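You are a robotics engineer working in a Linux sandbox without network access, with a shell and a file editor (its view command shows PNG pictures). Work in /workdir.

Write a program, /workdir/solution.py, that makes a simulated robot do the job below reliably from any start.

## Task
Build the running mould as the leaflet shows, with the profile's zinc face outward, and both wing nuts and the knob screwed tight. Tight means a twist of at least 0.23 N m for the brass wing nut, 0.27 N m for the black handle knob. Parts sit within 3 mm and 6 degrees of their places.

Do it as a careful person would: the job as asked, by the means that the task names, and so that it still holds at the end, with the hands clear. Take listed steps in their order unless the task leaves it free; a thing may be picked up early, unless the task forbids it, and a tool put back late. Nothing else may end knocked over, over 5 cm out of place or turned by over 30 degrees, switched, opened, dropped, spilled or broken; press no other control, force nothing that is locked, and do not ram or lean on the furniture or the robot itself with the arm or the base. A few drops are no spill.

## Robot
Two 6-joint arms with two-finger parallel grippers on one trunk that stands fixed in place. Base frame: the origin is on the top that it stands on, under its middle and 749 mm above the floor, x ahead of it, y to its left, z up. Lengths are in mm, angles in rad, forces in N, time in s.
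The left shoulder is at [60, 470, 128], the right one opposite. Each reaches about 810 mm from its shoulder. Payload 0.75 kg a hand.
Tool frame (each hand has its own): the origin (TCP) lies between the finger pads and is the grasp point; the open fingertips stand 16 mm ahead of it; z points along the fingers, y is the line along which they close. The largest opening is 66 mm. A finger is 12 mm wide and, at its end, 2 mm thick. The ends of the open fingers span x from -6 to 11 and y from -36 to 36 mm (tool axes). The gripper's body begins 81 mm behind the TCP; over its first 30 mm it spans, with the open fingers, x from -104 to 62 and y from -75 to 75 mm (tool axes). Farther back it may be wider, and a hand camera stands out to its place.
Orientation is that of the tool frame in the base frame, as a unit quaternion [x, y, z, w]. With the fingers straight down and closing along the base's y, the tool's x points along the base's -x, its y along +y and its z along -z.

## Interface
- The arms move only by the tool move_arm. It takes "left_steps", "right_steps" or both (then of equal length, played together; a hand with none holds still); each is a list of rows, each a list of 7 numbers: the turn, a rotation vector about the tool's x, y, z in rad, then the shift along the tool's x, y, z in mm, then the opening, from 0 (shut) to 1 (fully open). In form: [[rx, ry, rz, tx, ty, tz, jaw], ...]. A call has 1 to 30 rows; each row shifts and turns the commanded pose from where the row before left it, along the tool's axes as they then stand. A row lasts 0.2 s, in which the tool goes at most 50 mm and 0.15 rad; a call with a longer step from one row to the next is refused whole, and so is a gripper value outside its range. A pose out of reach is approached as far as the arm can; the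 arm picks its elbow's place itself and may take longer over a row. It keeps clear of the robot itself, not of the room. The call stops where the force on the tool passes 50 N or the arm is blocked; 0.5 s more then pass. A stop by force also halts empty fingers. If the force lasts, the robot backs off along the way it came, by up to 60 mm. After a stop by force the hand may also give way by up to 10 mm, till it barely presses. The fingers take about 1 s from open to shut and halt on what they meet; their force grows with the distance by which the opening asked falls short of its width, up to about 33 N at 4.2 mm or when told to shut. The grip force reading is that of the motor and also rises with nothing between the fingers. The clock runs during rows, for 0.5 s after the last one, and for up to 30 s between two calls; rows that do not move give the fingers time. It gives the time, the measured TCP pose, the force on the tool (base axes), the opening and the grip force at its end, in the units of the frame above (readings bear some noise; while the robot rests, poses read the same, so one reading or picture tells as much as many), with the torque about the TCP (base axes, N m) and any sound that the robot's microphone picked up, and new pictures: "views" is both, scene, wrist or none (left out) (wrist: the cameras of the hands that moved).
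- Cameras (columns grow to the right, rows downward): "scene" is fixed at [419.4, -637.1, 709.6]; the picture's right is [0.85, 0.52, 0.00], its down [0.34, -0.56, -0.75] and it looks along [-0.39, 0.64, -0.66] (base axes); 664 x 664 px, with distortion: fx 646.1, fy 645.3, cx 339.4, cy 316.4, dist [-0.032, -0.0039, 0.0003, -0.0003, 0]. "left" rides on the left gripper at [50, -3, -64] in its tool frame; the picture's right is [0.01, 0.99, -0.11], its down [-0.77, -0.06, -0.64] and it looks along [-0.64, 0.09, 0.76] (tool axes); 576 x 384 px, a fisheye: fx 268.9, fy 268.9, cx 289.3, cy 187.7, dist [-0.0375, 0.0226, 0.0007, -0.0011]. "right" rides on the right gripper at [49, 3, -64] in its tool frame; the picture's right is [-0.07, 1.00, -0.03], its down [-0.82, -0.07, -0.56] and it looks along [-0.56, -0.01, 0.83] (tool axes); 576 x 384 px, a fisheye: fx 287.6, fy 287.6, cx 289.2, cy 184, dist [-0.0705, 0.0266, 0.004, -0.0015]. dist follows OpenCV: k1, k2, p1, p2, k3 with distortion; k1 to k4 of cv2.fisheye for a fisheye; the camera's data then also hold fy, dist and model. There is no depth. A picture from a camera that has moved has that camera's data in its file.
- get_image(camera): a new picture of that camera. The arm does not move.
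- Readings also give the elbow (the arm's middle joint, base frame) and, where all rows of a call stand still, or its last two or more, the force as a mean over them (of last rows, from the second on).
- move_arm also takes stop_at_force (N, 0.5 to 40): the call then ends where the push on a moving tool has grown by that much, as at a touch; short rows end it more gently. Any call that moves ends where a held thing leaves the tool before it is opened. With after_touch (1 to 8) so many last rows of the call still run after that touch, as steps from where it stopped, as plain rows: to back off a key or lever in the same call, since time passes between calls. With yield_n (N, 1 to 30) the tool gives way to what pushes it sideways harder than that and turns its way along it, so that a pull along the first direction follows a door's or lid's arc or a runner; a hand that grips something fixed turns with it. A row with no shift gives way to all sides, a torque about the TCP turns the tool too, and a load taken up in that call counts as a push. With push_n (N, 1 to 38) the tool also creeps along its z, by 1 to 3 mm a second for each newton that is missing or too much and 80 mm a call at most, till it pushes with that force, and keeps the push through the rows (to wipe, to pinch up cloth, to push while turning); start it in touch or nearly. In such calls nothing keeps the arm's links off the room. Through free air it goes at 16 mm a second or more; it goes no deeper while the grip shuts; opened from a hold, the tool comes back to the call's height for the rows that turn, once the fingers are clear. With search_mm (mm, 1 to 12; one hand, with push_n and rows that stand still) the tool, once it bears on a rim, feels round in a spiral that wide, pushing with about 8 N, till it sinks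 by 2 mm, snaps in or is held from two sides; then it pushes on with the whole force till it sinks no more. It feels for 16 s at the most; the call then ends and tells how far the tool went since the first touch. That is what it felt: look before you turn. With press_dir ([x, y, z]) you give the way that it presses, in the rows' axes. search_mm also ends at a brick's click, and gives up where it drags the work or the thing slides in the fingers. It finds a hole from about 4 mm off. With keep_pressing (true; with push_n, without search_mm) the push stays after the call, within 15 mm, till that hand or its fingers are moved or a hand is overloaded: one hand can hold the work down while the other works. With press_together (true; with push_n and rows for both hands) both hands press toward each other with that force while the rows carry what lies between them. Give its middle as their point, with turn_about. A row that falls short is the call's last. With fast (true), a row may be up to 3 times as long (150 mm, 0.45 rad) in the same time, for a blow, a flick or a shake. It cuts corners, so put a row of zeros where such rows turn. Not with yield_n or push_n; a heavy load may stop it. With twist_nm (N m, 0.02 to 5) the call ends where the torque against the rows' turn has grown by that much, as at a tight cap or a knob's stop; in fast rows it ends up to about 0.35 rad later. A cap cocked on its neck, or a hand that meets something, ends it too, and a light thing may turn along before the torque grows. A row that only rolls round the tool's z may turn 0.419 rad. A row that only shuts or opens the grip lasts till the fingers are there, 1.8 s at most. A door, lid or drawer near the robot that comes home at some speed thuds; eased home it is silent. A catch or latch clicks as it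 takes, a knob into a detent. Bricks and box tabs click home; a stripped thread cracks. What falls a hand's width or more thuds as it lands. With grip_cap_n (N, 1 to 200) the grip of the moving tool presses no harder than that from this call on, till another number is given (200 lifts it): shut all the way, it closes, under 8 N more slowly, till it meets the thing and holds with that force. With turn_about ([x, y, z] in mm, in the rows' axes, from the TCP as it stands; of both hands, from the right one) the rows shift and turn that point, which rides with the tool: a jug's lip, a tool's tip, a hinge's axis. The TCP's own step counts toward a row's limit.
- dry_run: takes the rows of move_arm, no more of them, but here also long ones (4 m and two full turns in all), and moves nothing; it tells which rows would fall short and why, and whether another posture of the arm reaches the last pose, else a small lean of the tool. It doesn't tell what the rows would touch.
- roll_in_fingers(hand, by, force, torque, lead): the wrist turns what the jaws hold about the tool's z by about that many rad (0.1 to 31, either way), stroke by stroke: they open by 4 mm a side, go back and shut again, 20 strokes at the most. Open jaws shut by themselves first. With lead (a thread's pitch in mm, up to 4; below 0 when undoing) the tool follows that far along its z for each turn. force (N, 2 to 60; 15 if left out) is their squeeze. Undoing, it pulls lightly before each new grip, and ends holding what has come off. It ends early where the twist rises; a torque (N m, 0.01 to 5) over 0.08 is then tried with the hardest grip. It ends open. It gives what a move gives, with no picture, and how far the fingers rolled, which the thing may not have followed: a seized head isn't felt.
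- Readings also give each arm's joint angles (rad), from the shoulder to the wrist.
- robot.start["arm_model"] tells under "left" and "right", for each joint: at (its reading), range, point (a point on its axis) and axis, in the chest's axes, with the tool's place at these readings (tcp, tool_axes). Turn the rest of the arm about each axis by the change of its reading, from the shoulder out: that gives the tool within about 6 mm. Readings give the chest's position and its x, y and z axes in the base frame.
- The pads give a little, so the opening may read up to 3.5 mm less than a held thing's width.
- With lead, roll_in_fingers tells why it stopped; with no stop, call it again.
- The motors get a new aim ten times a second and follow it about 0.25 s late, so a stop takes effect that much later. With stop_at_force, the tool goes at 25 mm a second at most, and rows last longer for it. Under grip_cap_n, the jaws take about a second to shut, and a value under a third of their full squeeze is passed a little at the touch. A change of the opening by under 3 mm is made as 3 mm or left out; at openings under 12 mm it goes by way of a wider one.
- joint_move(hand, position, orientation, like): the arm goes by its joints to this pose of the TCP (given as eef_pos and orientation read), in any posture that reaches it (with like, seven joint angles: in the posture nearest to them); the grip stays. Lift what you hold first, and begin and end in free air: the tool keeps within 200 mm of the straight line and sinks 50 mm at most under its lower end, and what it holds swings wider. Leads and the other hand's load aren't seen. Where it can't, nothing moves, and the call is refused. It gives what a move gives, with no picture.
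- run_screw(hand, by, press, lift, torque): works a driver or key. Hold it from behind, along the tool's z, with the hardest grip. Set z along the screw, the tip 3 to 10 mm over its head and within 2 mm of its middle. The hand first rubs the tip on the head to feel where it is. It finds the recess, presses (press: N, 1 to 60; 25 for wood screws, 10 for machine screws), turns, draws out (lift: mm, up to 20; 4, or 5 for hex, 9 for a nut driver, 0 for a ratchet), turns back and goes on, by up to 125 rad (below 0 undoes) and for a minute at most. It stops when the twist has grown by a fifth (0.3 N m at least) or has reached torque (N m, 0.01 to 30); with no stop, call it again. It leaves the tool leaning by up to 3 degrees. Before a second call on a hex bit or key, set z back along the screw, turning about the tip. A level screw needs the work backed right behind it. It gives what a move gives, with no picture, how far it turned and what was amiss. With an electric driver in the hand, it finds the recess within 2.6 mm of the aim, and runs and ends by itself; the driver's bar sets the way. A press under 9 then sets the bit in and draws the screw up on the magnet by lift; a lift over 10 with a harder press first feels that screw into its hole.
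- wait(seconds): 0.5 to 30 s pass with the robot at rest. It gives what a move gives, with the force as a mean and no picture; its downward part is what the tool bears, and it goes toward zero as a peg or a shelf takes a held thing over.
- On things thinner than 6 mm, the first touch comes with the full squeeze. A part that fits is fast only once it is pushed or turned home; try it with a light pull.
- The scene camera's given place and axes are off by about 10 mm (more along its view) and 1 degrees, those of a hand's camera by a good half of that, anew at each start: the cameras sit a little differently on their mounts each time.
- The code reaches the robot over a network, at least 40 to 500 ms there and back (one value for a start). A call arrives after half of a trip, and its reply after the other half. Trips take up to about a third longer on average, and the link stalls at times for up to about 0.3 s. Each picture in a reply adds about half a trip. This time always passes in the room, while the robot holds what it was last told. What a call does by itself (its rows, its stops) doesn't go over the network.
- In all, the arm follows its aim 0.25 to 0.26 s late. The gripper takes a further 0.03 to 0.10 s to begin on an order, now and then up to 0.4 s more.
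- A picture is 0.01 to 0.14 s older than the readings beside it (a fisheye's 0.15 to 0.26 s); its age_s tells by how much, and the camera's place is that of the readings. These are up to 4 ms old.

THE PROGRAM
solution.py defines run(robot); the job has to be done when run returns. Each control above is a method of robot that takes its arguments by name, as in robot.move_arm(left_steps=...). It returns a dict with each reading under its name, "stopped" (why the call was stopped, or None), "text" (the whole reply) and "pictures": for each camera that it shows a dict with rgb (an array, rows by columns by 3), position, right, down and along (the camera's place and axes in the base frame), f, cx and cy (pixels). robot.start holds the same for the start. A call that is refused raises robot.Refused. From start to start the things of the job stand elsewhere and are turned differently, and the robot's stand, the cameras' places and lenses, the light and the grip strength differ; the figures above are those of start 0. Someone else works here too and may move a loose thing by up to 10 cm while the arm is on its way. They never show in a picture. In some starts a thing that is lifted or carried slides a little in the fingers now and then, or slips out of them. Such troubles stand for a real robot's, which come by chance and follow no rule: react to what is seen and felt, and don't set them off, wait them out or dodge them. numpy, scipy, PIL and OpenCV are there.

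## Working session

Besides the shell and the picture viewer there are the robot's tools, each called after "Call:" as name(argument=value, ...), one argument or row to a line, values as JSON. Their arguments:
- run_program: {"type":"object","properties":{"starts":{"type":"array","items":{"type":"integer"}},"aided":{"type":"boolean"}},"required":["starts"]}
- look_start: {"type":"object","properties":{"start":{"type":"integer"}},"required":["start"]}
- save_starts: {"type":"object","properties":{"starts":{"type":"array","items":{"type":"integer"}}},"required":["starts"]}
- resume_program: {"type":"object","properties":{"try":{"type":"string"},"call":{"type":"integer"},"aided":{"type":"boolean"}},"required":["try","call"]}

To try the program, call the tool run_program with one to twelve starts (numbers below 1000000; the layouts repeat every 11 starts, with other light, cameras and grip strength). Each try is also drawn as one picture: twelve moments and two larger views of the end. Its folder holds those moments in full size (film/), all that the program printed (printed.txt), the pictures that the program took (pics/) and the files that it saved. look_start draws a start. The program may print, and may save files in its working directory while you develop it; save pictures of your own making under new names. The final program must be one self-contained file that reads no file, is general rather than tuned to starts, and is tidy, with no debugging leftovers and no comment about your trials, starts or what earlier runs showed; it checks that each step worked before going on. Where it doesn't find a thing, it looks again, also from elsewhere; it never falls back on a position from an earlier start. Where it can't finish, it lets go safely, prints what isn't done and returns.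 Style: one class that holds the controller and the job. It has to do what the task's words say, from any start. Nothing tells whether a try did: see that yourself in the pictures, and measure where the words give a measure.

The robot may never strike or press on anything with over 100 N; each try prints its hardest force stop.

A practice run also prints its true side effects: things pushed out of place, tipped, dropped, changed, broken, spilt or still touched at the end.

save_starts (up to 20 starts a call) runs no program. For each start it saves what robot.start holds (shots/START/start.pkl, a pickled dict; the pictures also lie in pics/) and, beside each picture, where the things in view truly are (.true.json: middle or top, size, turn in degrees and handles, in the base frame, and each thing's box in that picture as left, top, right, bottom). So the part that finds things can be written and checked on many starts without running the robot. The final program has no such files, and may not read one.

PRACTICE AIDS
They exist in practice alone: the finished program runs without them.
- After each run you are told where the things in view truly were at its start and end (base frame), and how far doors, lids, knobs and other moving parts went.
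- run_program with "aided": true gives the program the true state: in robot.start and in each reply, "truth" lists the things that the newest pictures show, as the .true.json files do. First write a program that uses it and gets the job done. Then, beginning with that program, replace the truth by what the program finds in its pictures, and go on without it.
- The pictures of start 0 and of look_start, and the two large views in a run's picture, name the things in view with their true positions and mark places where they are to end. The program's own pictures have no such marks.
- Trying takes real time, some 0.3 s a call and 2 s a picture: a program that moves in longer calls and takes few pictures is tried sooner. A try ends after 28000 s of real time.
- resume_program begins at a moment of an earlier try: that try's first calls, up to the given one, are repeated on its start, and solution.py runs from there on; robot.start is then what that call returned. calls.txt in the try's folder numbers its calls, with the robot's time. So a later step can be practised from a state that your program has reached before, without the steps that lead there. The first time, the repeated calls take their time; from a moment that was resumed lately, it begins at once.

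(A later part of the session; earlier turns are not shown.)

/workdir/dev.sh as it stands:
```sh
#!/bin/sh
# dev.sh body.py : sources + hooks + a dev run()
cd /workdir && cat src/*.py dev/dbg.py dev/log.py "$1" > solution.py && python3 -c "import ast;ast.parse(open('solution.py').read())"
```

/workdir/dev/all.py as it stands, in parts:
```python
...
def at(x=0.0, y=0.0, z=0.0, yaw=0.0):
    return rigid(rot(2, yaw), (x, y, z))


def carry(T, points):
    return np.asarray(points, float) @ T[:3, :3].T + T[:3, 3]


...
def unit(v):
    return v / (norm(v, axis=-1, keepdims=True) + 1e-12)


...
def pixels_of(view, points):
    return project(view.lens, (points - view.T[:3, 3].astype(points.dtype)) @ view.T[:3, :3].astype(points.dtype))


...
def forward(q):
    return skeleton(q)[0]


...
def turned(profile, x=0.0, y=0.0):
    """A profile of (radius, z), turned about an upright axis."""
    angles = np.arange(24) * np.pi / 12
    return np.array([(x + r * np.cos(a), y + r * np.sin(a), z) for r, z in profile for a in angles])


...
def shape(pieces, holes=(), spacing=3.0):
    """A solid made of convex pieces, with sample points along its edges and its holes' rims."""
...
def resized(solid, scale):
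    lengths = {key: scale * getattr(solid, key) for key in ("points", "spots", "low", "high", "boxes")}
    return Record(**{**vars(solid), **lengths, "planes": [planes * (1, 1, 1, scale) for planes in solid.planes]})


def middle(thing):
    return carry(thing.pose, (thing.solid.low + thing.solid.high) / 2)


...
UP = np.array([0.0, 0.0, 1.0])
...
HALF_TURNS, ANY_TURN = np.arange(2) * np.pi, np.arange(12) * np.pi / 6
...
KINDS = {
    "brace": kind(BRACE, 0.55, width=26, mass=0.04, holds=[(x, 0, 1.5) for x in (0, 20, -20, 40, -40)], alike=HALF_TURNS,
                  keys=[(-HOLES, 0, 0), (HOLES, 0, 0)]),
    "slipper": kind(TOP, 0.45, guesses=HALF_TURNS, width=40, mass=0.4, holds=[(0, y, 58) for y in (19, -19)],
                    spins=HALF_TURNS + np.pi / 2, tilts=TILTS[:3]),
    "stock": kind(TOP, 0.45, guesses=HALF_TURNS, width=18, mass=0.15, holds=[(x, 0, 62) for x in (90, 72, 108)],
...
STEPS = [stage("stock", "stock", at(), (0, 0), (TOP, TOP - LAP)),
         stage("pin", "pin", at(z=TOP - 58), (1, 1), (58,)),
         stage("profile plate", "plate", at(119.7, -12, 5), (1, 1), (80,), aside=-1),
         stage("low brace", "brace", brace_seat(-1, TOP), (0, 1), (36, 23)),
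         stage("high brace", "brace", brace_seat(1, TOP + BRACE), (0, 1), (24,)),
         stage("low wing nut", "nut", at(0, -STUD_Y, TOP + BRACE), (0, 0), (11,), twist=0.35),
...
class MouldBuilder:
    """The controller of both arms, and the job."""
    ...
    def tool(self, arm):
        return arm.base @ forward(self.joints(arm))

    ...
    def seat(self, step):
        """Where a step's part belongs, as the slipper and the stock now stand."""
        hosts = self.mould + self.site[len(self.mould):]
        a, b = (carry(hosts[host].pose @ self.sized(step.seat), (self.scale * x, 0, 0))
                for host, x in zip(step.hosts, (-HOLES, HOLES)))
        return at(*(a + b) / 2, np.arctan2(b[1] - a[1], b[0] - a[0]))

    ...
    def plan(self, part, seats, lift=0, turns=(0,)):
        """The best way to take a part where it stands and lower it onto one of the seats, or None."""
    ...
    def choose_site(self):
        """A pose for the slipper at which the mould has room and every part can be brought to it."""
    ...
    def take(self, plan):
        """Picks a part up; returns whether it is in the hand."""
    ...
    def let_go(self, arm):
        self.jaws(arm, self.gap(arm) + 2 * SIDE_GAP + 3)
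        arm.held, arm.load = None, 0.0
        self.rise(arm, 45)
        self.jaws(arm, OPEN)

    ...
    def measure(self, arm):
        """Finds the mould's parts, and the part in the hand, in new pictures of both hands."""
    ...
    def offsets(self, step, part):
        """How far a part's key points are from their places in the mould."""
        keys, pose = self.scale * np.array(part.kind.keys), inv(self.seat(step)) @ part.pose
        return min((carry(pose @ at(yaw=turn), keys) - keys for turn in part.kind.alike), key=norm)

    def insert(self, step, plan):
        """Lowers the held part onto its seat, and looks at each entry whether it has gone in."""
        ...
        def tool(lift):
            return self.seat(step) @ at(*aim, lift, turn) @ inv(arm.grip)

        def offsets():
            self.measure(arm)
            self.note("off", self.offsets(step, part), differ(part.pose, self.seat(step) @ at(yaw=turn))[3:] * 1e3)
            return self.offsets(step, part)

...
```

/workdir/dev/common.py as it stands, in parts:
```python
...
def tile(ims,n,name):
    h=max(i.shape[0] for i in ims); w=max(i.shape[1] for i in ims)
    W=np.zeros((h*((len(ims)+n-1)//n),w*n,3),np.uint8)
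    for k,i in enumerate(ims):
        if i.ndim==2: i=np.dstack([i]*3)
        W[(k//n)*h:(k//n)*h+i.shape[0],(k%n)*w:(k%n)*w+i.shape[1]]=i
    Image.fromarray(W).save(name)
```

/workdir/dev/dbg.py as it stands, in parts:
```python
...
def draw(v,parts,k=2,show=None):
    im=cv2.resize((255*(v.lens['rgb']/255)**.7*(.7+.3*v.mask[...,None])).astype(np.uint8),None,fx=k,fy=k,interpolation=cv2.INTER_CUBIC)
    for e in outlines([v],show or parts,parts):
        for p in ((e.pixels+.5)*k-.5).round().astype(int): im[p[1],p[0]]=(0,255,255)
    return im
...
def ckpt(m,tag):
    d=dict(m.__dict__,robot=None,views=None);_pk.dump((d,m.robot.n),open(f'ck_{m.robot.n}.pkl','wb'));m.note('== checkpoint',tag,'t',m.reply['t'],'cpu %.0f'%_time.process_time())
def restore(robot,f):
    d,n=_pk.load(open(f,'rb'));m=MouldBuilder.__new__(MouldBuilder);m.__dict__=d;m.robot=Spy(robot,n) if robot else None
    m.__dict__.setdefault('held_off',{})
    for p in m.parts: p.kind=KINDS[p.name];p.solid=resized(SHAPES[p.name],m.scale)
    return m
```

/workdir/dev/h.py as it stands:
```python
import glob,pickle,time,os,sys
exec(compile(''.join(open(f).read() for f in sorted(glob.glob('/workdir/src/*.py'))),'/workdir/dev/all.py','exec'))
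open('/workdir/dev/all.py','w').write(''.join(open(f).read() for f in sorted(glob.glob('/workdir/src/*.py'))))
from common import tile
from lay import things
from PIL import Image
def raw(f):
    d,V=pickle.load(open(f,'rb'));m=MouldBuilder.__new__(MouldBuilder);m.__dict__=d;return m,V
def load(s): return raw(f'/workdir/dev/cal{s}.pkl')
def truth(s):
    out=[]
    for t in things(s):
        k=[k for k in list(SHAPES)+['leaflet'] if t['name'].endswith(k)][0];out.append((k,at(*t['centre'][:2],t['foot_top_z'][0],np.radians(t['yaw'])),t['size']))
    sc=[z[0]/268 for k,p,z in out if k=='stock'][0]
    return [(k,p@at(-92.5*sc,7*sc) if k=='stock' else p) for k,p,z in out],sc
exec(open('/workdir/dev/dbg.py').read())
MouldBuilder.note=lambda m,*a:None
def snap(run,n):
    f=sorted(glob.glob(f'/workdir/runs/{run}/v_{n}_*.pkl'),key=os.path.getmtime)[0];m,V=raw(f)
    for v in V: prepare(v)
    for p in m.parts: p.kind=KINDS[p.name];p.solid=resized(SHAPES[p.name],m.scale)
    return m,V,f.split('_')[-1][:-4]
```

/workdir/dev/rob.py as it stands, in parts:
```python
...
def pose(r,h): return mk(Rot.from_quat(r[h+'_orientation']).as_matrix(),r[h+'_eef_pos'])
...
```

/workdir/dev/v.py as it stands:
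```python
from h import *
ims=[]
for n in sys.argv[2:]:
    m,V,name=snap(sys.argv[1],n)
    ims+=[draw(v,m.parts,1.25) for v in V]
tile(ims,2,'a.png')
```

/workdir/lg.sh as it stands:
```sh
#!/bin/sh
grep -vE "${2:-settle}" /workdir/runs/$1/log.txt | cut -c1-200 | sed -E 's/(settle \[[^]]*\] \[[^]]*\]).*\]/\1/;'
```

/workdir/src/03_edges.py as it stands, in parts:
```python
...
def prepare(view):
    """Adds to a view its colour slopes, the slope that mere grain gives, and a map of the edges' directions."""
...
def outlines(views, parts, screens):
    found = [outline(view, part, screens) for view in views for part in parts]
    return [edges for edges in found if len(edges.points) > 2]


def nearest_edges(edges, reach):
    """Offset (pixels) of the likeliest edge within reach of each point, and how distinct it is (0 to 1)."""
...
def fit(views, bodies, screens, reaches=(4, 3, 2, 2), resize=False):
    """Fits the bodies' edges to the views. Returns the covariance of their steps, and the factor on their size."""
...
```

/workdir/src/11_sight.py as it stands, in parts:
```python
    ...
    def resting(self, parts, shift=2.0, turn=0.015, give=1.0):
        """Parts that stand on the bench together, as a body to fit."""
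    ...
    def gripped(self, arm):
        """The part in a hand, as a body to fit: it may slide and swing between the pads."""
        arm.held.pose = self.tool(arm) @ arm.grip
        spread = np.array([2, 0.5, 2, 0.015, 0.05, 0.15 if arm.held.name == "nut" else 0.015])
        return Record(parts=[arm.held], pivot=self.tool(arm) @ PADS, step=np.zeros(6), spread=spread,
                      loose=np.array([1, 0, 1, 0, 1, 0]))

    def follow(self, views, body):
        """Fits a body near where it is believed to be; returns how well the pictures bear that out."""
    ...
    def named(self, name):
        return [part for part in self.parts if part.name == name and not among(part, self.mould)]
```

View /workdir/dev/a.png

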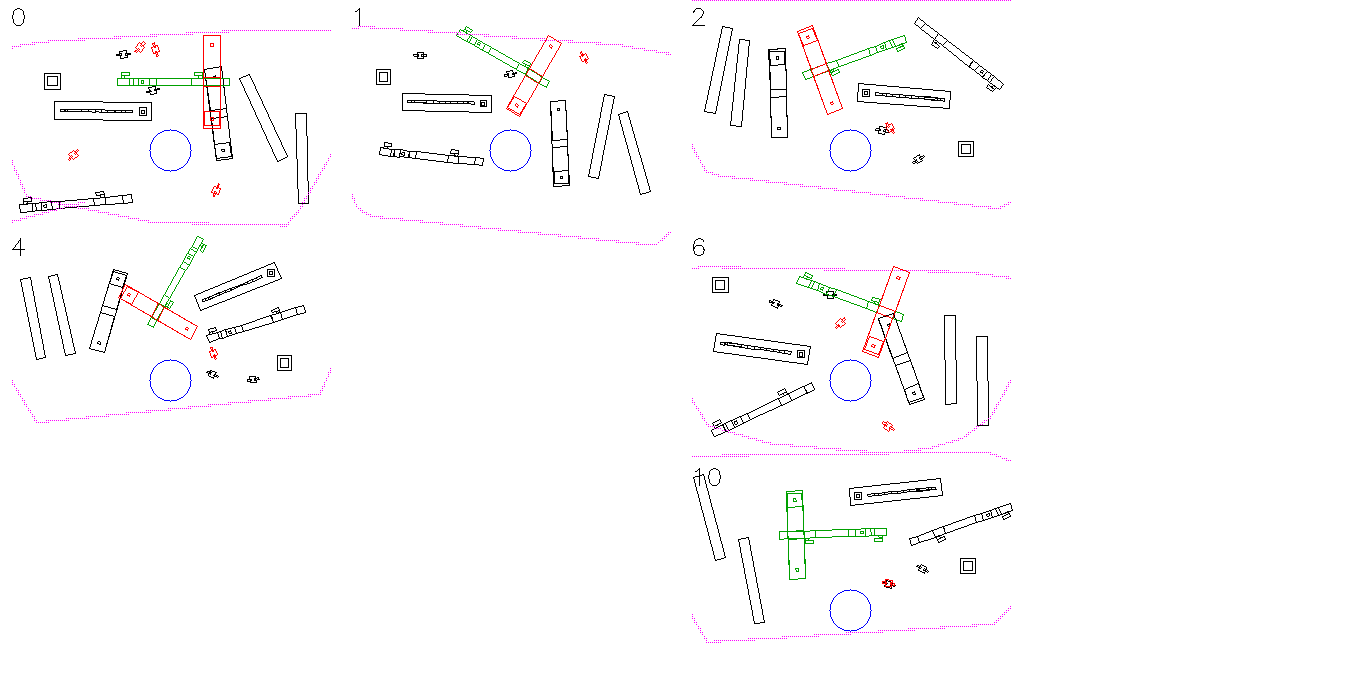

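```bash
cd /workdir/dev; cat > t.py <<'E'
from h import *
from collections import Counter
R=MouldBuilder.rehearsal
def r(m,site,aside):
    k=0
    for p in R(m,site,aside):
        if not p: m.C[(aside.__name__[:4],len(m.mould),k)]+=1
        k=0 if not p or p.final or p.part.name=='slipper' else k+1
        yield p
    m.C[aside.__name__[:4],'ok']+=1
MouldBuilder.rehearsal=r
for s in map(int,sys.argv[1:]):
    m,_=raw(f'found{s}.pkl');m.site=[];m.C=Counter();m.held_off={};m.meets_base=lambda arm,q:norm(forward(q)[:2,3])<170;t=time.time()
    for p in m.parts: p.kind=KINDS[p.name]
    try: S=m.choose_site()
    except RuntimeError as e: pass
    print(s,dict(m.C),[(p.name,*middle(p)[:2].round().tolist()) for p in m.parts if p.name in('knob','nut','brace')],flush=True)
E
export OMP_NUM_THREADS=1 OPENBLAS_NUM_THREADS=1; nohup python3 t.py 3 5 7 8 9 > o1.txt 2>&1 &
```

```text
(no output)
```

Call:
run_program(
  starts=[4],
  aided=true,
)

```text
start 4: the program ran to its end; ended at 1093 s after 693 calls; force stops 0; side effects: horse nut2 is still touched; picture: runs/018_start4/film.png
truly, at the start (base frame, mm): slotted beech slipper middle [168.0, 153.0, 54.0], turned -107.0 degrees; notched pine stock middle [142.0, -213.0, 54.0], turned 107.0 degrees; zinc profile plate middle [224.0, -156.0, 51.0], turned -68.0 degrees; red-headed locking pin middle [263.0, -252.0, 36.0], turned 147.0 degrees; dark wooden brace middle [158.0, 271.0, 3.0], turned 12.0 degrees; dark wooden brace middle [149.0, 342.0, 3.0], turned 11.0 degrees; brass wing nut middle [10.0, -106.0, 6.0], turned -115.0 degrees; brass wing nut middle [-3.0, -208.0, 6.0], turned -81.0 degrees; black handle knob middle [38.0, -285.0, 23.0], turned -61.0 degrees; leaflet middle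 [453.0, 197.0, 128.0], turned -98.0 degrees; slotted wooden block middle [229.0, -169.0, 9.0], turned 112.0 degrees
truly, at the end (base frame, mm): slotted beech slipper middle [164.0, 30.0, 54.0], turned -120.0 degrees; notched pine stock middle [114.0, -40.0, 54.0], turned -121.0 degrees; zinc profile plate middle [97.0, -60.0, 51.0], turned -120.0 degrees; red-headed locking pin middle [164.0, 31.0, 58.0], turned 26.0 degrees; dark wooden brace middle [89.0, -15.0, 83.0], turned 87.0 degrees; dark wooden brace middle [161.0, -58.0, 95.0], turned 31.0 degrees; brass wing nut middle [280.0, -89.0, 6.0], turned 101.0 degrees; brass wing nut middle [92.0, 72.0, 104.0], turned -31.0 degrees; black handle knob middle [38.0, -285.0, 23.0], turned -61.0 degrees; slotted wooden block middle [223.0, -177.0, 9.0], turned 110.0 degrees; leaflet middle [453.0, 197.0, 128.0], turned -98.0 degrees
 step)
    ~~~~~~~~~~^^^^^^^^^^^^^^^^
  File "solution.py", line 1522, in screw
    aside = self.steady(arm, stud)
  File "solution.py", line 1513, in steady
    raise RuntimeError("the other hand can't get to the mould to steady it")
RuntimeError: the other hand can't get to the mould to steady it
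```

```bash
cd /workdir; cat dev/o1.txt; ./lg.sh 018_start4 "settle|follow|find|lower" | tail -120
```

```text
3 {('wish', 8, 1): 28, ('wish', 6, 1): 19, ('wish', 7, 1): 12, ('wish', 3, 0): 5, ('wish', 'ok'): 91, ('wish', 1, 1): 2, ('wish', 0, 0): 15, ('wish', 0, 1): 9, ('plan', 8, 0): 8} [('brace', 175.0, -285.0), ('brace', 138.0, -221.0), ('knob', 173.0, 360.0), ('nut', 234.0, 174.0), ('nut', 193.0, 90.0)]
5 {('wish', 7, 1): 12, ('wish', 'ok'): 70, ('wish', 6, 1): 9, ('wish', 8, 1): 2, ('wish', 3, 0): 1, ('plan', 7, 0): 8} [('brace', -40.0, -331.0), ('brace', 146.0, -204.0), ('knob', 115.0, 213.0), ('nut', 253.0, 152.0), ('nut', 89.0, 46.0)]
7 {('wish', 7, 1): 9, ('wish', 8, 1): 42, ('wish', 6, 1): 13, ('wish', 'ok'): 105, ('wish', 0, 1): 3, ('wish', 3, 0): 2, ('plan', 5, 0): 8} [('brace', 40.0, -347.0), ('brace', 171.0, -240.0), ('knob', 189.0, 299.0), ('nut', 245.0, 165.0), ('nut', 209.0, 122.0)]
8 {('wish', 'ok'): 19, ('wish', 0, 1): 13, ('wish', 7, 1): 25, ('wish', 8, 1): 33, ('wish', 6, 1): 14, ('wish', 3, 0): 22, ('plan', 5, 0): 8} [('brace', 88.0, -333.0), ('brace', 94.0, -258.0), ('knob', 74.0, 337.0), ('nut', 206.0, 172.0), ('nut', 155.0, 79.0)]
9 {('wish', 0, 1): 10, ('wish', 'ok'): 90, ('wish', 6, 1): 24, ('wish', 7, 1): 20, ('wish', 8, 1): 27, ('wish', 0, 2): 15, ('plan', 8, 0): 8} [('brace', 106.0, -303.0), ('brace', 96.0, -245.0), ('knob', 159.0, 380.0), ('nut', 205.0, 221.0), ('nut', 184.0, 127.0)]
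  92 bench -1.68
  92 scale 0.94
  92 == checkpoint set_up t 162.80 cpu 46
  187 site [170.0 30.0 -1.7 -120.0]
  204 grip 13.90 15.08 32.40
  205 take nut True right tilt 10.00 0.29
  239 grip 37.50 37.71 32.20
  240 take slipper True left tilt 0.00 0.00
  255 == checkpoint slipper t 381.20 cpu 86
  275 grip 16.40 16.97 31.50
  276 take stock True right tilt 0.00 0.00
  286 watcher True [-21.7 117.1 153.7]
  290 off [0.8 -0.4 93.6 0.9 -0.7 93.6] [-2.6 -7.9 -4.3]
  304 off [-0.3 -0.8 87.5 -0.3 -0.7 87.5] [2.9 1.9 3.7]
  310 off [0.1 -0.2 88.0 0.1 -0.5 87.9] [-3.6 -3.6 3.5]
  316 off [0.4 -0.6 72.4 0.4 -0.7 72.4] [-1.4 -3.9 4.4]
  322 off [0.7 -0.5 29.3 0.7 -0.5 29.3] [0.1 -0.6 -4.2]
  328 off [-0.0 -0.0 -0.1 0.3 -0.2 -0.1] [5.8 -6.2 2.0]
  328 == checkpoint inserted stock t 495.70 cpu 91
  335 seated [0.0 -0.1 -0.2 0.2 -0.3 -0.2]
  335 == checkpoint stock t 506.10 cpu 91
  352 grip 15.20 16.69 32.20
  353 take pin True right tilt 0.00 0.04
  361 watcher True [95.7 90.2 93.5]
  365 off [0.4 -1.1 66.2] [-0.4 -2.1 -2.0]
  379 off [-0.2 -0.5 61.6] [3.6 0.4 -4.0]
  386 off [0.2 -0.3 46.3] [-2.1 1.4 -3.8]
  392 off [0.1 -1.4 -1.4] [16.5 24.8 -4.0]
  392 == checkpoint inserted pin t 599.70 cpu 95
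  399 seated [0.1 -1.7 -0.9]
  399 == checkpoint pin t 610.70 cpu 96
  415 grip 4.00 4.71 32.30
  416 take plate True right tilt 0.00 0.00
  424 watcher True [123.2 59.3 139.1]
  428 off [-2.4 -1.0 85.0 -2.5 1.1 80.2] [25.3 -18.1 13.1]
  434 off [0.9 -2.4 81.4 0.9 -2.0 82.1] [-2.5 5.1 2.6]
  446 off [0.1 -1.4 83.0 0.1 -1.1 83.0] [2.7 4.3 1.6]
  452 off [-0.1 -2.0 66.6 -0.1 -1.1 66.6] [1.7 2.9 6.0]
  460 off [-1.7 -1.5 -0.5 -1.7 1.2 -2.7] [17.2 1.1 17.6]
  460 == checkpoint inserted profile plate t 707.60 cpu 101
  467 seated [-0.9 -1.5 0.1 -1.0 0.5 -1.8]
  467 == checkpoint profile plate t 718.50 cpu 101
  488 grip 23.60 24.51 31.60
  489 take brace True left tilt 0.00 0.16
  499 watcher True [104.3 -128.2 53.6]
  503 off [0.4 -0.9 44.5 0.4 -0.7 44.7] [-1.2 -1.4 1.0]
  517 off [0.3 0.1 40.9 0.3 -0.4 40.9] [-0.3 -3.2 -2.9]
  523 off [-0.1 -0.1 25.0 -0.1 -0.4 25.0] [-0.2 -4.7 -1.5]
  529 off [-0.3 -0.2 13.9 -0.3 -0.6 13.8] [0.4 -5.0 -2.1]
  535 off [0.1 -0.2 -0.0 0.1 -0.6 0.4] [-2.9 -6.4 -2.4]
  535 == checkpoint inserted low brace t 823.10 cpu 108
  542 seated [0.1 -0.3 0.2 0.1 -0.7 0.3]
  542 == checkpoint low brace t 834.70 cpu 109
  560 grip 23.20 24.51 31.90
  561 take brace True left tilt 10.00 0.56
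  569 watcher True [-8.4 -187.7 50.9]
  573 off [0.7 1.0 39.2 0.0 0.3 24.4] [40.1 -73.9 -4.5]
  583 off [-0.4 0.2 29.9 -0.4 -0.3 29.7] [-1.2 -2.3 -2.8]
  589 off [-0.9 1.0 14.8 -0.9 0.3 14.2] [-4.9 -7.4 -4.0]
  596 off [-0.3 1.3 0.0 -0.3 0.8 -0.0] [-14.9 -9.1 -2.6]
  596 == checkpoint inserted high brace t 919.10 cpu 113
  603 seated [-0.3 1.4 -0.1 -0.3 0.7 -0.2]
  603 == checkpoint high brace t 931.00 cpu 113
  622 grip 0.00 15.08 25.10
  624 take nut False right tilt 0.00 0.17
  656 grip 13.90 15.08 31.80
  657 take nut True right tilt 0.00 0.17
  666 watcher True [-23.0 183.8 65.2]
  670 off [0.8 -1.6 23.1] [-0.5 -14.0 256.3]
  678 off [0.6 -0.2 15.2] [0.0 12.7 1.5]
  686 off [-0.2 -0.4 17.4] [-2.6 0.9 1.3]
  692 off [0.3 0.1 6.7] [-5.5 5.0 -12.9]
  692 == checkpoint inserted low wing nut t 1089.60 cpu 120
```

```bash
cd /workdir; ./lg.sh 018_start4 xxx | awk '$1>=603 && $1<=657' | cut -c1-130 | uniq | head -40; cd dev; ls ../runs/018_start4/v_6[01]*; python3 v.py 018_start4 $(ls ../runs/018_start4/v_6[01]*nut* | sed 's/.*v_//;s/_.*//')
```

```text
  603 follow slipper 2 1.00 [-0.1 -0.2 0.0 -0.1 -0.0 -0.0]
  603 seated [-0.3 1.4 -0.1 -0.3 0.7 -0.2]
  603 == checkpoint high brace t 931.00 cpu 113
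  609 follow nut 1 0.89 [0.4 0.0 0.4 0.0 -0.0 0.2]
  611 settle [-0.5 -0.3] [0.2 -0.7 -1.1 0.3] 950.00
  613 follow nut 1 0.96 [-0.1 0.2 0.5 0.0 -0.0 0.7]
  615 settle [-0.1 -0.8] [0.6 1.7 -0.4 -0.4] 954.20
  617 settle [-0.6 0.1] [-0.9 -2.9 3.2 -0.4] 956.40
  619 lower [314.6 -169.8 3.6] [1.5 0.4 3.5] False
  620 lower [315.3 -169.3 1.2] [0.2 0.5 3.7] False
  621 lower [315.5 -169.1 -0.1] [1.8 0.5 3.5] False
  622 grip 0.00 15.08 25.10
  624 take nut False right tilt 0.00 0.17
  642 find nut True [284.0 -89.0 -1.7 100.6]
  646 follow nut 1 1.13 [0.1 -0.1 -0.2 0.0 0.0 -0.3]
  648 settle [-0.7 0.3] [-0.7 -4.5 -0.7 -4.6] 1022.90
  650 follow nut 1 1.12 [-0.2 0.3 0.0 0.0 0.0 0.0]
  652 settle [-0.2 0.0] [-0.9 -1.6 -0.3 -3.7] 1027.00
  654 lower [0.4 -208.3 6.3] [0.0 1.8 3.6] False
  655 lower [0.4 -209.0 -0.7] [-0.3 2.0 3.4] False
  656 grip 13.90 15.08 31.80
  657 take nut True right tilt 0.00 0.17
../runs/018_start4/v_603_slipper.pkl
../runs/018_start4/v_609_nut.pkl
../runs/018_start4/v_613_nut.pkl
```

View /workdir/dev/a.png

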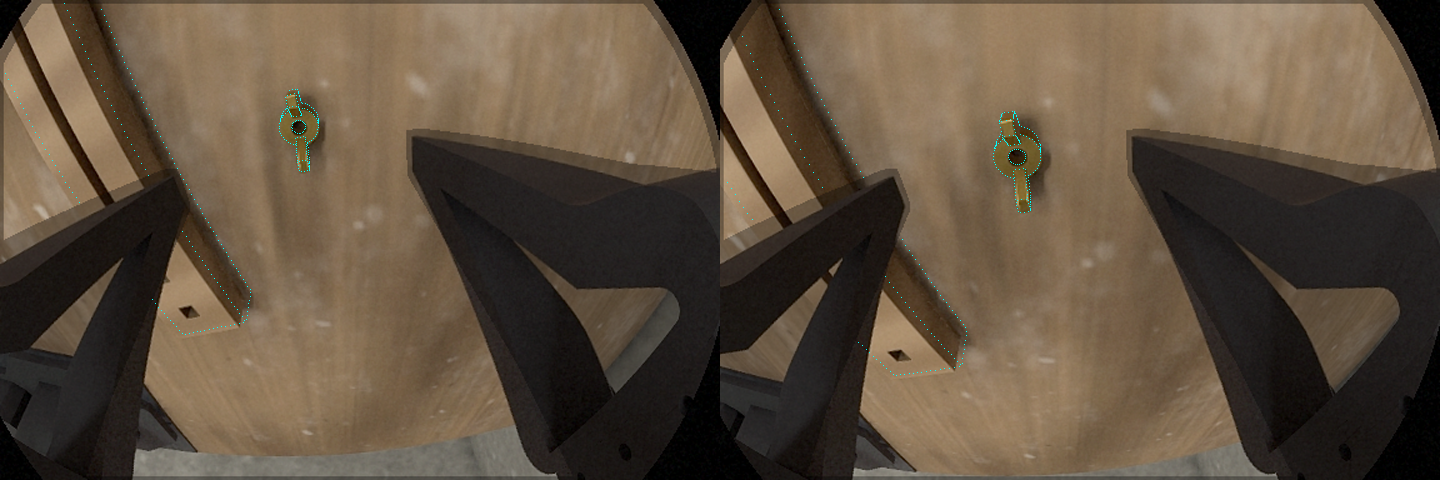

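```bash
cd /workdir
cat > dev/r2.py <<'E'
def run(robot):
    m=restore(robot,'/workdir/runs/018_start4/ck_692.pkl')
    def tr(): print([(t['name'][-4:],np.round(t['centre'],1).tolist(),np.round(t['size'],1).tolist()) for t in m.robot.truth if t['name'][-3:] in('nut','nob')])
    try:
        arm=m.arms[1];p=arm.held;m.let_go(arm);m.mould.append(p);m.measure(arm);print(m.offsets(STEPS[5],p));tr()
        st=STEPS[7];pl=m.plan(m.named('knob')[0],[m.seat(st)@at(yaw=t) for t in ANY_TURN],12)
        print(m.take(pl));m.insert(st,pl);tr();m.let_go(pl.arm);m.mould.append(pl.part);m.measure(pl.arm);print(m.offsets(st,pl.part));tr();ckpt(m,'x')
    except Exception:
        import traceback;print(traceback.format_exc()[-400:])
E
./dev.sh dev/r2.py
```

```text
(no output)
```

Call:
resume_program(
  try="018_start4",
  call=692,
  aided=true,
)

```text
start 4: the program ran to its end; ended at 1275 s after 130 calls; force stops 0; side effects: horse knob is still touched; picture: runs/019_start4/film.png
truly, at the start (base frame, mm): slotted beech slipper middle [168.0, 153.0, 54.0], turned -107.0 degrees; notched pine stock middle [142.0, -213.0, 54.0], turned 107.0 degrees; zinc profile plate middle [224.0, -156.0, 51.0], turned -68.0 degrees; red-headed locking pin middle [263.0, -252.0, 36.0], turned 147.0 degrees; dark wooden brace middle [158.0, 271.0, 3.0], turned 12.0 degrees; dark wooden brace middle [149.0, 342.0, 3.0], turned 11.0 degrees; brass wing nut middle [10.0, -106.0, 6.0], turned -115.0 degrees; brass wing nut middle [-3.0, -208.0, 6.0], turned -81.0 degrees; black handle knob middle [38.0, -285.0, 23.0], turned -61.0 degrees; leaflet middle [453.0, 197.0, 128.0], turned -98.0 degrees; slotted wooden block middle [229.0, -169.0, 9.0], turned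 112.0 degrees
truly, at the end (base frame, mm): slotted beech slipper middle [161.0, 25.0, 54.0], turned -120.0 degrees; notched pine stock middle [112.0, -47.0, 54.0], turned -120.0 degrees; zinc profile plate middle [95.0, -67.0, 51.0], turned -120.0 degrees; red-headed locking pin middle [161.0, 24.0, 58.0], turned 27.0 degrees; dark wooden brace middle [86.0, -22.0, 83.0], turned 87.0 degrees; dark wooden brace middle [159.0, -64.0, 95.0], turned 32.0 degrees; brass wing nut middle [280.0, -89.0, 6.0], turned 101.0 degrees; brass wing nut middle [89.0, 66.0, 104.0], turned -31.0 degrees; black handle knob middle [89.0, -101.0, 136.0], turned 178.0 degrees; slotted wooden block middle [223.0, -177.0, 9.0], turned 110.0 degrees; leaflet middle [453.0, 197.0, 128.0], turned -98.0 degrees
[[0.17 0.03 6.52]]
[(' nut', [280.0, -89.0, 6.0], [30.0, 15.0, 18.0]), (' nut', [92.0, 72.0, 104.0], [30.0, 15.0, 18.0]), ('knob', [38.0, -285.0, 23.0], [36.0, 36.0, 52.0])]
True
take(pl));m.insert(st,pl);tr();m.let_go(pl.arm);m.mould.append(pl.part);m.measure(pl.arm);print(m.offsets(st,pl.part));tr();ckpt(m,'x')
                      ~~~~~~~~^^^^^^^
  File "solution.py", line 1628, in g
    r=f(self,*a,**k);after(self,r,*a,**k);return r
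  File "solution.py", line 1475, in insert
    raise RuntimeError(f"the {step.name} doesn't go in")
RuntimeError: the knob doesn't go in
```

```bash
cd /workdir; ./lg.sh 019_start4 "settle|find" | tail -50; cd dev; python3 v.py 019_start4 $(ls -tr ../runs/019_start4/v_* | sed 's/.*v_//;s/_.*//' | uniq | sed -n '1p;$p')
```

```text
  737 follow slipper 2 0.79 [-0.1 0.1 -0.9 -0.1 0.2 0.0]
  737 off [-0.9 -1.1 12.5] [8.5 -0.8 -4.5]
  742 follow knob 2 0.99 [0.0 -0.1 -0.6 -0.0 -0.1 0.1]
  742 follow slipper 2 0.97 [0.3 -0.1 -1.1 -0.1 0.1 0.0]
  742 off [2.6 0.5 16.6] [-7.5 6.2 -9.4]
  750 follow knob 2 0.98 [0.0 0.1 -0.3 0.1 -0.1 0.0]
  750 follow slipper 2 0.98 [0.0 0.1 -1.3 -0.1 0.1 -0.0]
  750 off [0.7 -0.4 19.0] [2.1 11.2 -1.1]
  756 follow knob 2 0.95 [0.4 0.2 -0.4 0.0 -0.0 0.0]
  756 follow slipper 2 0.78 [-0.3 0.1 -1.5 -0.0 0.1 -0.0]
  756 off [0.5 0.3 18.5] [2.3 7.9 -1.1]
  757 lower [91.1 -102.2 9.4] [-0.1 0.3 1.6] True
  761 follow knob 2 1.02 [-0.1 0.2 -0.2 -0.2 -0.2 -0.0]
  761 follow slipper 2 1.04 [0.2 0.0 -1.7 -0.0 0.1 -0.0]
  761 off [-0.2 -0.1 12.6] [5.5 10.6 -0.5]
  766 follow knob 2 1.05 [0.2 0.2 0.0 -0.2 -0.1 -0.0]
  766 follow slipper 2 0.79 [-0.3 -0.1 -1.8 -0.0 0.1 -0.0]
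  766 off [3.1 1.6 16.6] [-16.6 11.0 -3.1]
  774 follow knob 2 0.96 [0.3 0.3 -0.6 -0.2 -0.1 -0.0]
  774 follow slipper 2 0.81 [-0.1 0.3 -1.9 0.0 0.1 -0.0]
  774 off [0.8 0.4 17.9] [-7.8 3.3 -0.2]
  775 lower [90.4 -102.6 9.2] [0.5 0.7 1.4] True
  779 follow knob 2 1.03 [-0.2 0.5 -0.1 -0.1 0.0 -0.1]
  779 follow slipper 2 1.11 [0.2 0.1 -2.0 0.0 0.1 -0.0]
  779 off [0.6 0.3 12.5] [-4.8 2.0 2.0]
  784 follow knob 2 1.07 [0.2 -0.2 0.2 -0.1 -1.5 0.1]
  784 follow slipper 2 0.76 [-0.4 -0.2 -2.1 0.0 0.1 -0.0]
  784 off [4.4 1.4 16.6] [-44.6 27.3 -2.2]
  790 follow knob 2 1.07 [-0.1 0.2 -0.4 -0.0 -0.3 -0.1]
  790 follow slipper 2 0.89 [0.1 0.2 -2.2 0.0 0.2 -0.1]
  790 off [0.7 0.1 18.3] [2.3 6.0 3.1]
  791 lower [90.9 -102.5 8.7] [-0.5 -3.3 -0.6] True
  795 follow knob 2 1.03 [0.1 -0.1 -0.5 -0.2 -0.2 0.0]
  795 follow slipper 2 0.97 [0.0 -0.0 -2.3 0.0 0.2 -0.0]
  795 off [0.5 -0.1 12.4] [2.7 10.5 0.6]
  800 follow knob 2 1.08 [0.2 0.2 0.3 -0.2 -0.3 -0.1]
  800 follow slipper 2 0.85 [-0.1 -0.1 -2.4 0.0 0.2 -0.0]
  800 off [3.8 1.2 16.2] [-18.3 13.2 -4.1]
  808 follow knob 2 1.08 [-0.1 0.1 -0.6 -0.3 -0.1 -0.0]
  808 follow slipper 2 0.88 [-0.0 0.2 -2.5 0.0 0.2 -0.0]
  808 off [0.4 -0.3 19.1] [0.8 1.0 -1.7]
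  814 follow knob 2 1.08 [0.2 0.2 -0.3 -0.2 -0.1 -0.0]
  814 follow slipper 2 0.85 [-0.1 0.2 -2.6 0.0 0.2 -0.0]
  814 off [-0.0 0.2 18.0] [-2.8 4.0 -1.6]
  815 lower [90.8 -101.8 8.8] [0.4 3.8 11.0] False
  816 lower [92.8 -98.9 8.0] [1.4 1.2 17.0] False
  817 lower [95.9 -94.0 6.3] [3.0 4.3 21.5] False
  821 follow knob 2 0.68 [0.9 0.3 -0.8 -0.1 -1.7 -0.0]
  821 follow slipper 2 0.93 [-0.0 0.1 -2.7 0.0 0.2 -0.1]
  821 off [-12.3 -0.3 10.6] [53.8 -5.2 5.4]
```

View /workdir/dev/a.png

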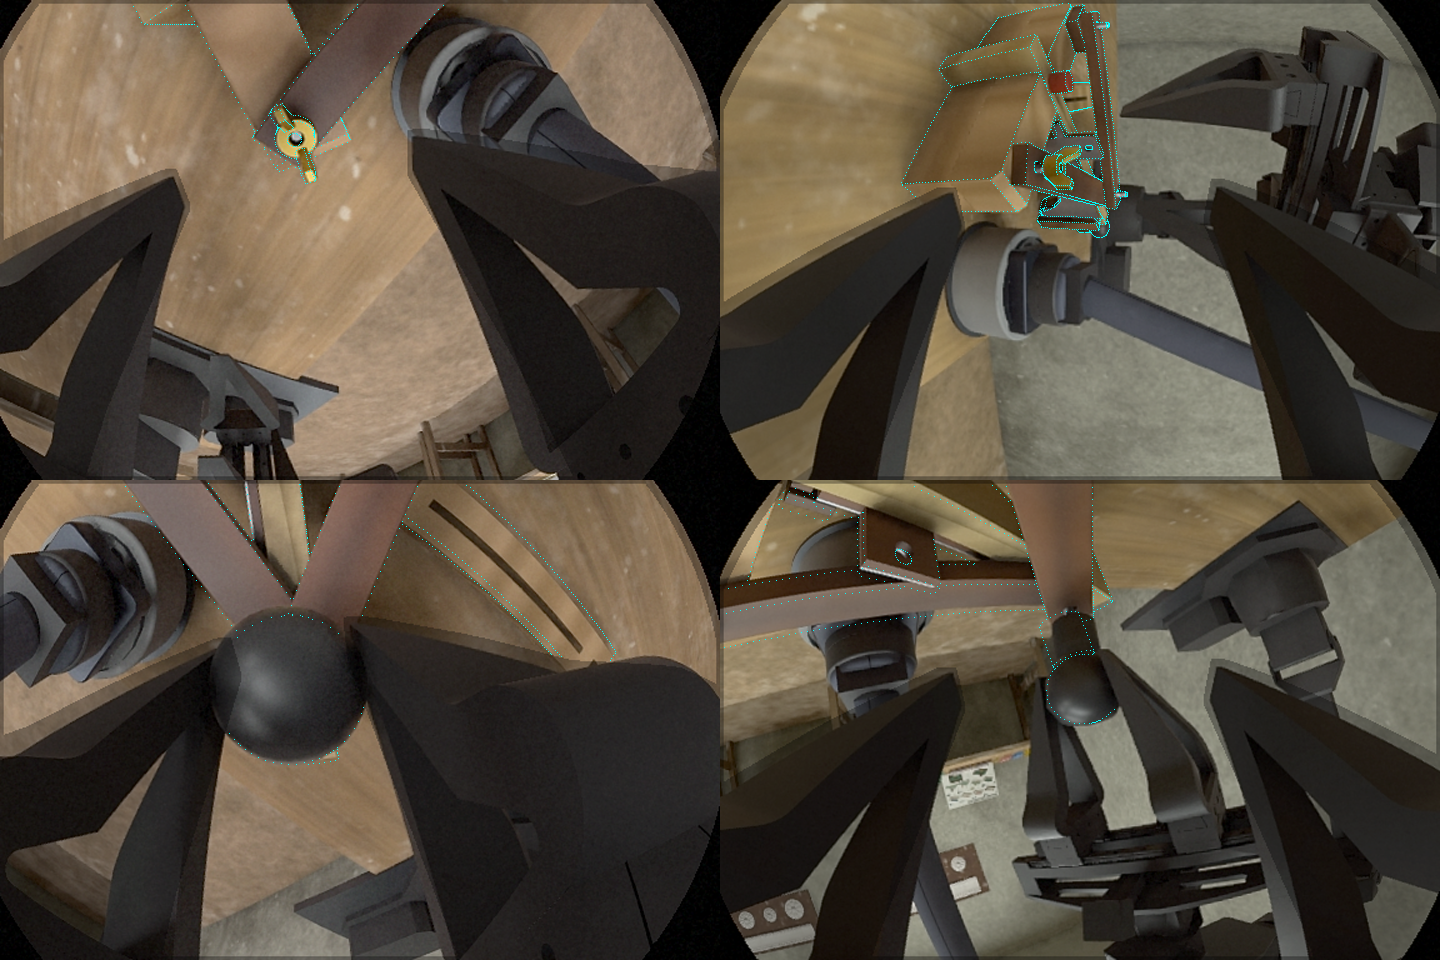

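```bash
cd /workdir; ./lg.sh 019_start4 "settle|find" | head -24; cd dev; cat > z.py <<'E'
from h import *
ims=[]
for n in sys.argv[3:]:
    m,V,name=snap(sys.argv[1],n)
    P=[a.held for a in m.arms if a.held] or [p for p in m.parts if p.name==sys.argv[2]][:1]
    for a in m.arms:
        if a.held: m.follow(V,m.gripped(a))
    for v in V:
        c=pixels_of(v,P[0].pose[:3,3][None])[0];k=5
        im=np.pad(draw(v,m.parts,k),((175,175),(175,175),(0,0)));x,y=((c+.5)*k).astype(int).clip(0,(576*k,384*k));ims.append(im[y:y+350,x:x+350])
tile(ims,4,'a.png')
E
python3 z.py 019_start4 knob $(ls -tr ../runs/019_start4/v_*knob* | sed 's/.*v_//;s/_.*//' | uniq | sed -n '4,7p')
```

```text
  699 follow slipper 2 0.83 [0.2 -0.1 -0.6 -0.0 0.3 -0.0]
  706 follow knob 1 1.51 [0.8 -0.2 -0.2 0.0 0.0 0.0]
  710 follow knob 1 1.44 [0.0 -0.2 0.1 0.0 0.0 -0.0]
  716 lower [42.0 -287.3 5.7] [-0.4 2.2 4.2] False
  717 lower [42.2 -286.0 -0.3] [-0.6 1.0 4.1] False
  718 grip 32.90 35.83 32.30
  719 take knob True right tilt 0.00 0.09
  721 follow knob 1 1.37 [-0.2 0.1 -1.2 0.2 -3.1 0.0]
  728 watcher True [133.1 93.4 52.9]
  732 follow knob 2 1.00 [-0.0 0.0 0.5 -0.3 0.0 0.0]
  732 follow slipper 2 0.80 [0.4 -0.3 -0.4 -0.2 0.2 -0.0]
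  732 off [-0.4 0.0 22.5] [3.7 -0.8 -5.6]
  733 lower [89.8 -100.8 9.5] [0.3 0.4 0.4] True
  737 follow knob 2 1.02 [0.3 0.4 -0.1 -0.1 0.1 -0.0]
  737 follow slipper 2 0.79 [-0.1 0.1 -0.9 -0.1 0.2 0.0]
  737 off [-0.9 -1.1 12.5] [8.5 -0.8 -4.5]
  742 follow knob 2 0.99 [0.0 -0.1 -0.6 -0.0 -0.1 0.1]
  742 follow slipper 2 0.97 [0.3 -0.1 -1.1 -0.1 0.1 0.0]
  742 off [2.6 0.5 16.6] [-7.5 6.2 -9.4]
  750 follow knob 2 0.98 [0.0 0.1 -0.3 0.1 -0.1 0.0]
  750 follow slipper 2 0.98 [0.0 0.1 -1.3 -0.1 0.1 -0.0]
  750 off [0.7 -0.4 19.0] [2.1 11.2 -1.1]
  756 follow knob 2 0.95 [0.4 0.2 -0.4 0.0 -0.0 0.0]
  756 follow slipper 2 0.78 [-0.3 0.1 -1.5 -0.0 0.1 -0.0]
```

View /workdir/dev/a.png

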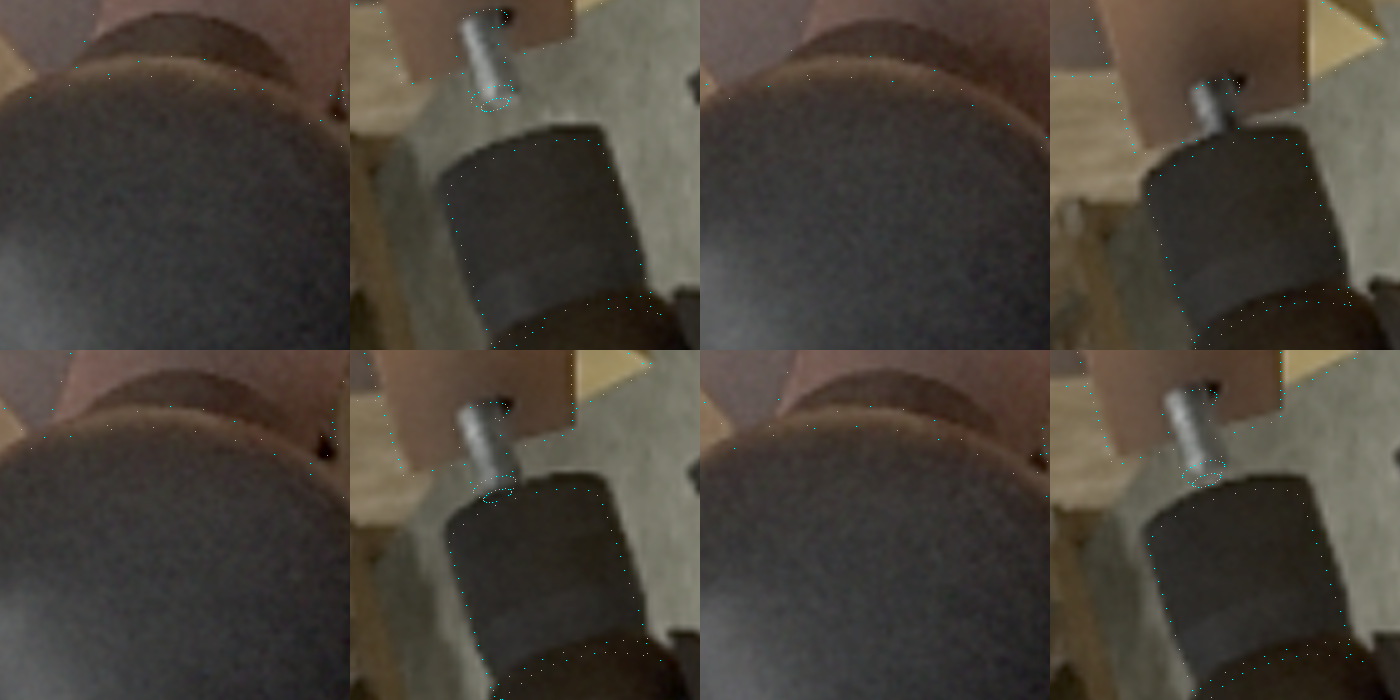

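```bash
cd /workdir/dev; cat > t.py <<'E'
from h import *
ims=[]
for n in (732,750,766):
    m,V,name=snap('019_start4',n);a=m.arms[1];m.follow(V,m.gripped(a));k=a.held;v=V[1]
    e=carry(inv(k.pose),v.T[:3,3]);side=unit(np.cross(e,UP));print(e)
    u,z=np.meshgrid(np.arange(-24,24,.125),np.arange(60,-8,-.125))
    P=carry(k.pose,m.scale*(u[...,None]*side+z[...,None]*UP))
    im=cv2.remap(v.lens['rgb'],pixels_of(v,P).astype(np.float32),None,cv2.INTER_CUBIC);im=(255*(im/160).clip(0,1)**.7).astype(np.uint8)
    im[::40,32::40]=(0,255,255);im[1::40,32::40]=(0,255,255);ims.append(im)
tile(ims,3,'a.png')
E
python3 t.py
```

```text
[-148.42   66.84   54.03]
[-148.69   67.9    59.28]
[-149.91   66.19   63.39]
```

View /workdir/dev/a.png

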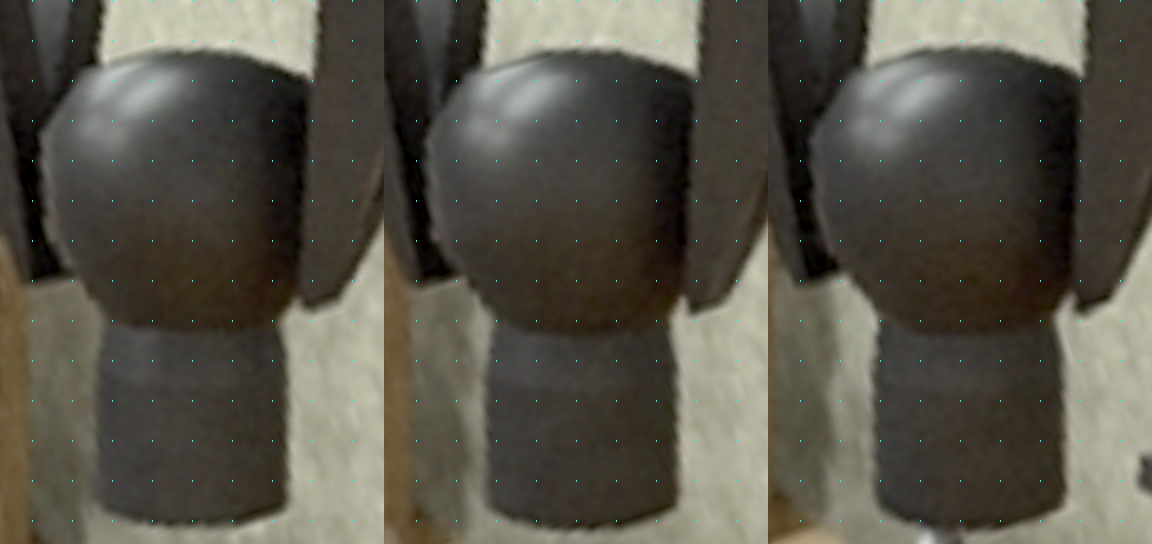

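```bash
cd /workdir/dev; cat > t.py <<'E'
from h import *
D=[snap('019_start4',n)[:2] for n in (706,710,732,750)]
for s in (1,2,3):
    m,_=raw(f'found{s}.pkl');m2,V=load(s);k=[p for p in m.parts if p.name=='knob'][0]
    for p in m.parts: p.kind=KINDS[p.name]
    V=sorted(V,key=lambda v:norm(v.T[:3,3]-k.pose[:3,3]))[:5]
    for v in V: prepare(v)
    D.append((m,V))
def mk(x): return shape([turned([(x[0],0),(x[0],x[1]),(x[2],x[3])]),turned([(x[2],x[3]),(x[4],x[5]),(19,x[6]),(x[7],x[8]),(x[9],55)])],spacing=2.0)
def cost(x,keep=False):
    S=mk(x);c=[]
    for m,V in D:
        k=[p for p in m.parts if p.name=='knob'][0];k.solid=resized(S,m.scale);a=m.arms[1];p0=k.pose
        b=m.gripped(a) if a.held else m.resting([k],give=2)
        fit(V,[b],[],(4,3,2) if keep else (3,))
        for e in outlines(V,[k],[]):
            r,d=nearest_edges(e,3);c+=list((r*r/(1+r*r))[d>.5])
        if keep and a.held: a.grip=inv(m.tool(a))@k.pose
        if not keep: k.pose=p0
    return np.mean(c)
x=np.array([12,16,10.5,23,17,32,43,15,51,3.]);t=time.time()
for step in (1.5,1,1,.5,.5,.25):
    cost(x,True);best=cost(x)
    for i in range(10):
        for sg in (1,-1):
            y=x.copy();y[i]+=sg*step*(.5 if i in(0,2,4,7) else 1.5);c=cost(y)
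            if c<best: best,x=c,y;break
    print(x,best,time.time()-t,flush=True)
E
timeout 550 python3 t.py
```

```text
Traceback (most recent call last):
  File "/workdir/dev/t.py", line 7, in <module>
    for v in V: prepare(v)
                ~~~~~~~^^^
  File "/workdir/dev/all.py", line 375, in prepare
    view.mask = open_field(view.lens, view.arm.mount, view.gap)
                                                      ^^^^^^^^
AttributeError: 'types.SimpleNamespace' object has no attribute 'gap'
```

```bash
cd /workdir/dev; sed -i 's/    for v in V: prepare(v)/    for v in V: v.gap=66;v.screens=getattr(v,"screens",[]);v.balls=getattr(v,"balls",MAST_BALLS);v.doubt=np.repeat([.2,.0006],3);prepare(v)/' t.py; timeout 550 python3 t.py; cat det.py
```

```text
[12.   16.   11.25 23.   17.   32.   40.75 15.   51.    5.25] 0.28522431144905036 1.7383439540863037
[12.   16.   11.25 21.5  17.   32.   42.25 15.   51.    5.25] 0.26948157141259366 3.543781042098999
[11.5  17.5  11.25 21.5  17.   32.   42.25 15.   51.    3.75] 0.26332067963942934 5.332688093185425
[11.75 17.5  11.25 21.5  17.   32.   42.25 15.   51.    4.5 ] 0.2655602840135214 7.08744215965271
[11.5  16.75 11.25 22.25 17.   31.25 42.25 15.   51.    3.75] 0.26433621058197226 8.925276041030884
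[11.5  17.12 11.25 22.25 16.88 31.25 42.25 15.12 50.62  4.12] 0.260504400939693 10.608873128890991
from h import *
def ready(s):
    m,V=load(s);m.bench_edges=ConvexHull(m.marks).equations
    for v in V: v.gap=66;v.balls=MAST_BALLS;v.screens=list(m.fixtures);v.doubt=np.repeat([.1,.0003],3);prepare(v);v.arm.lens=v.lens;v.arm.field=None
    m.fixtures.append(Record(solid=LEAFLET,pose=leaflet_foot(V,m.bench)@LEAFLET_LEAN));return m,V
if __name__=='__main__':
  hook('follow',lambda m,r,V,b:print('%.2f'%r,end=' '));hook('find',lambda m,r,p,*a:print(p.name+('' if r else ' LOST'),end='; '));MouldBuilder.relocate=lambda m,p:0
  for s in map(int,sys.argv[1:]):
    m,V=ready(s);T,sc=truth(s);t=time.time();hook('gauge',lambda m,r,V:setattr(m,'g',m.scale));m.take_stock(V)
    print('\n#',s,'%.0fs scale %.3f %.3f %.3f'%(time.time()-t,m.g,m.scale,sc),' '.join('%s %.0f/%.0f'%(p.name,*min((norm(p.pose[:2,3]-q[:2,3]),min(abs(np.degrees(wrap(yaw_of(p.pose)-yaw_of(q)+a))) for a in (HALF_TURNS if p.name in('brace','nut','block') else [0]))*(p.name not in('pin','knob'))) for k,q in T if k==p.name)) for p in m.parts))
    pickle.dump((m.__dict__,0),open(f'found{s}.pkl','wb'))
```

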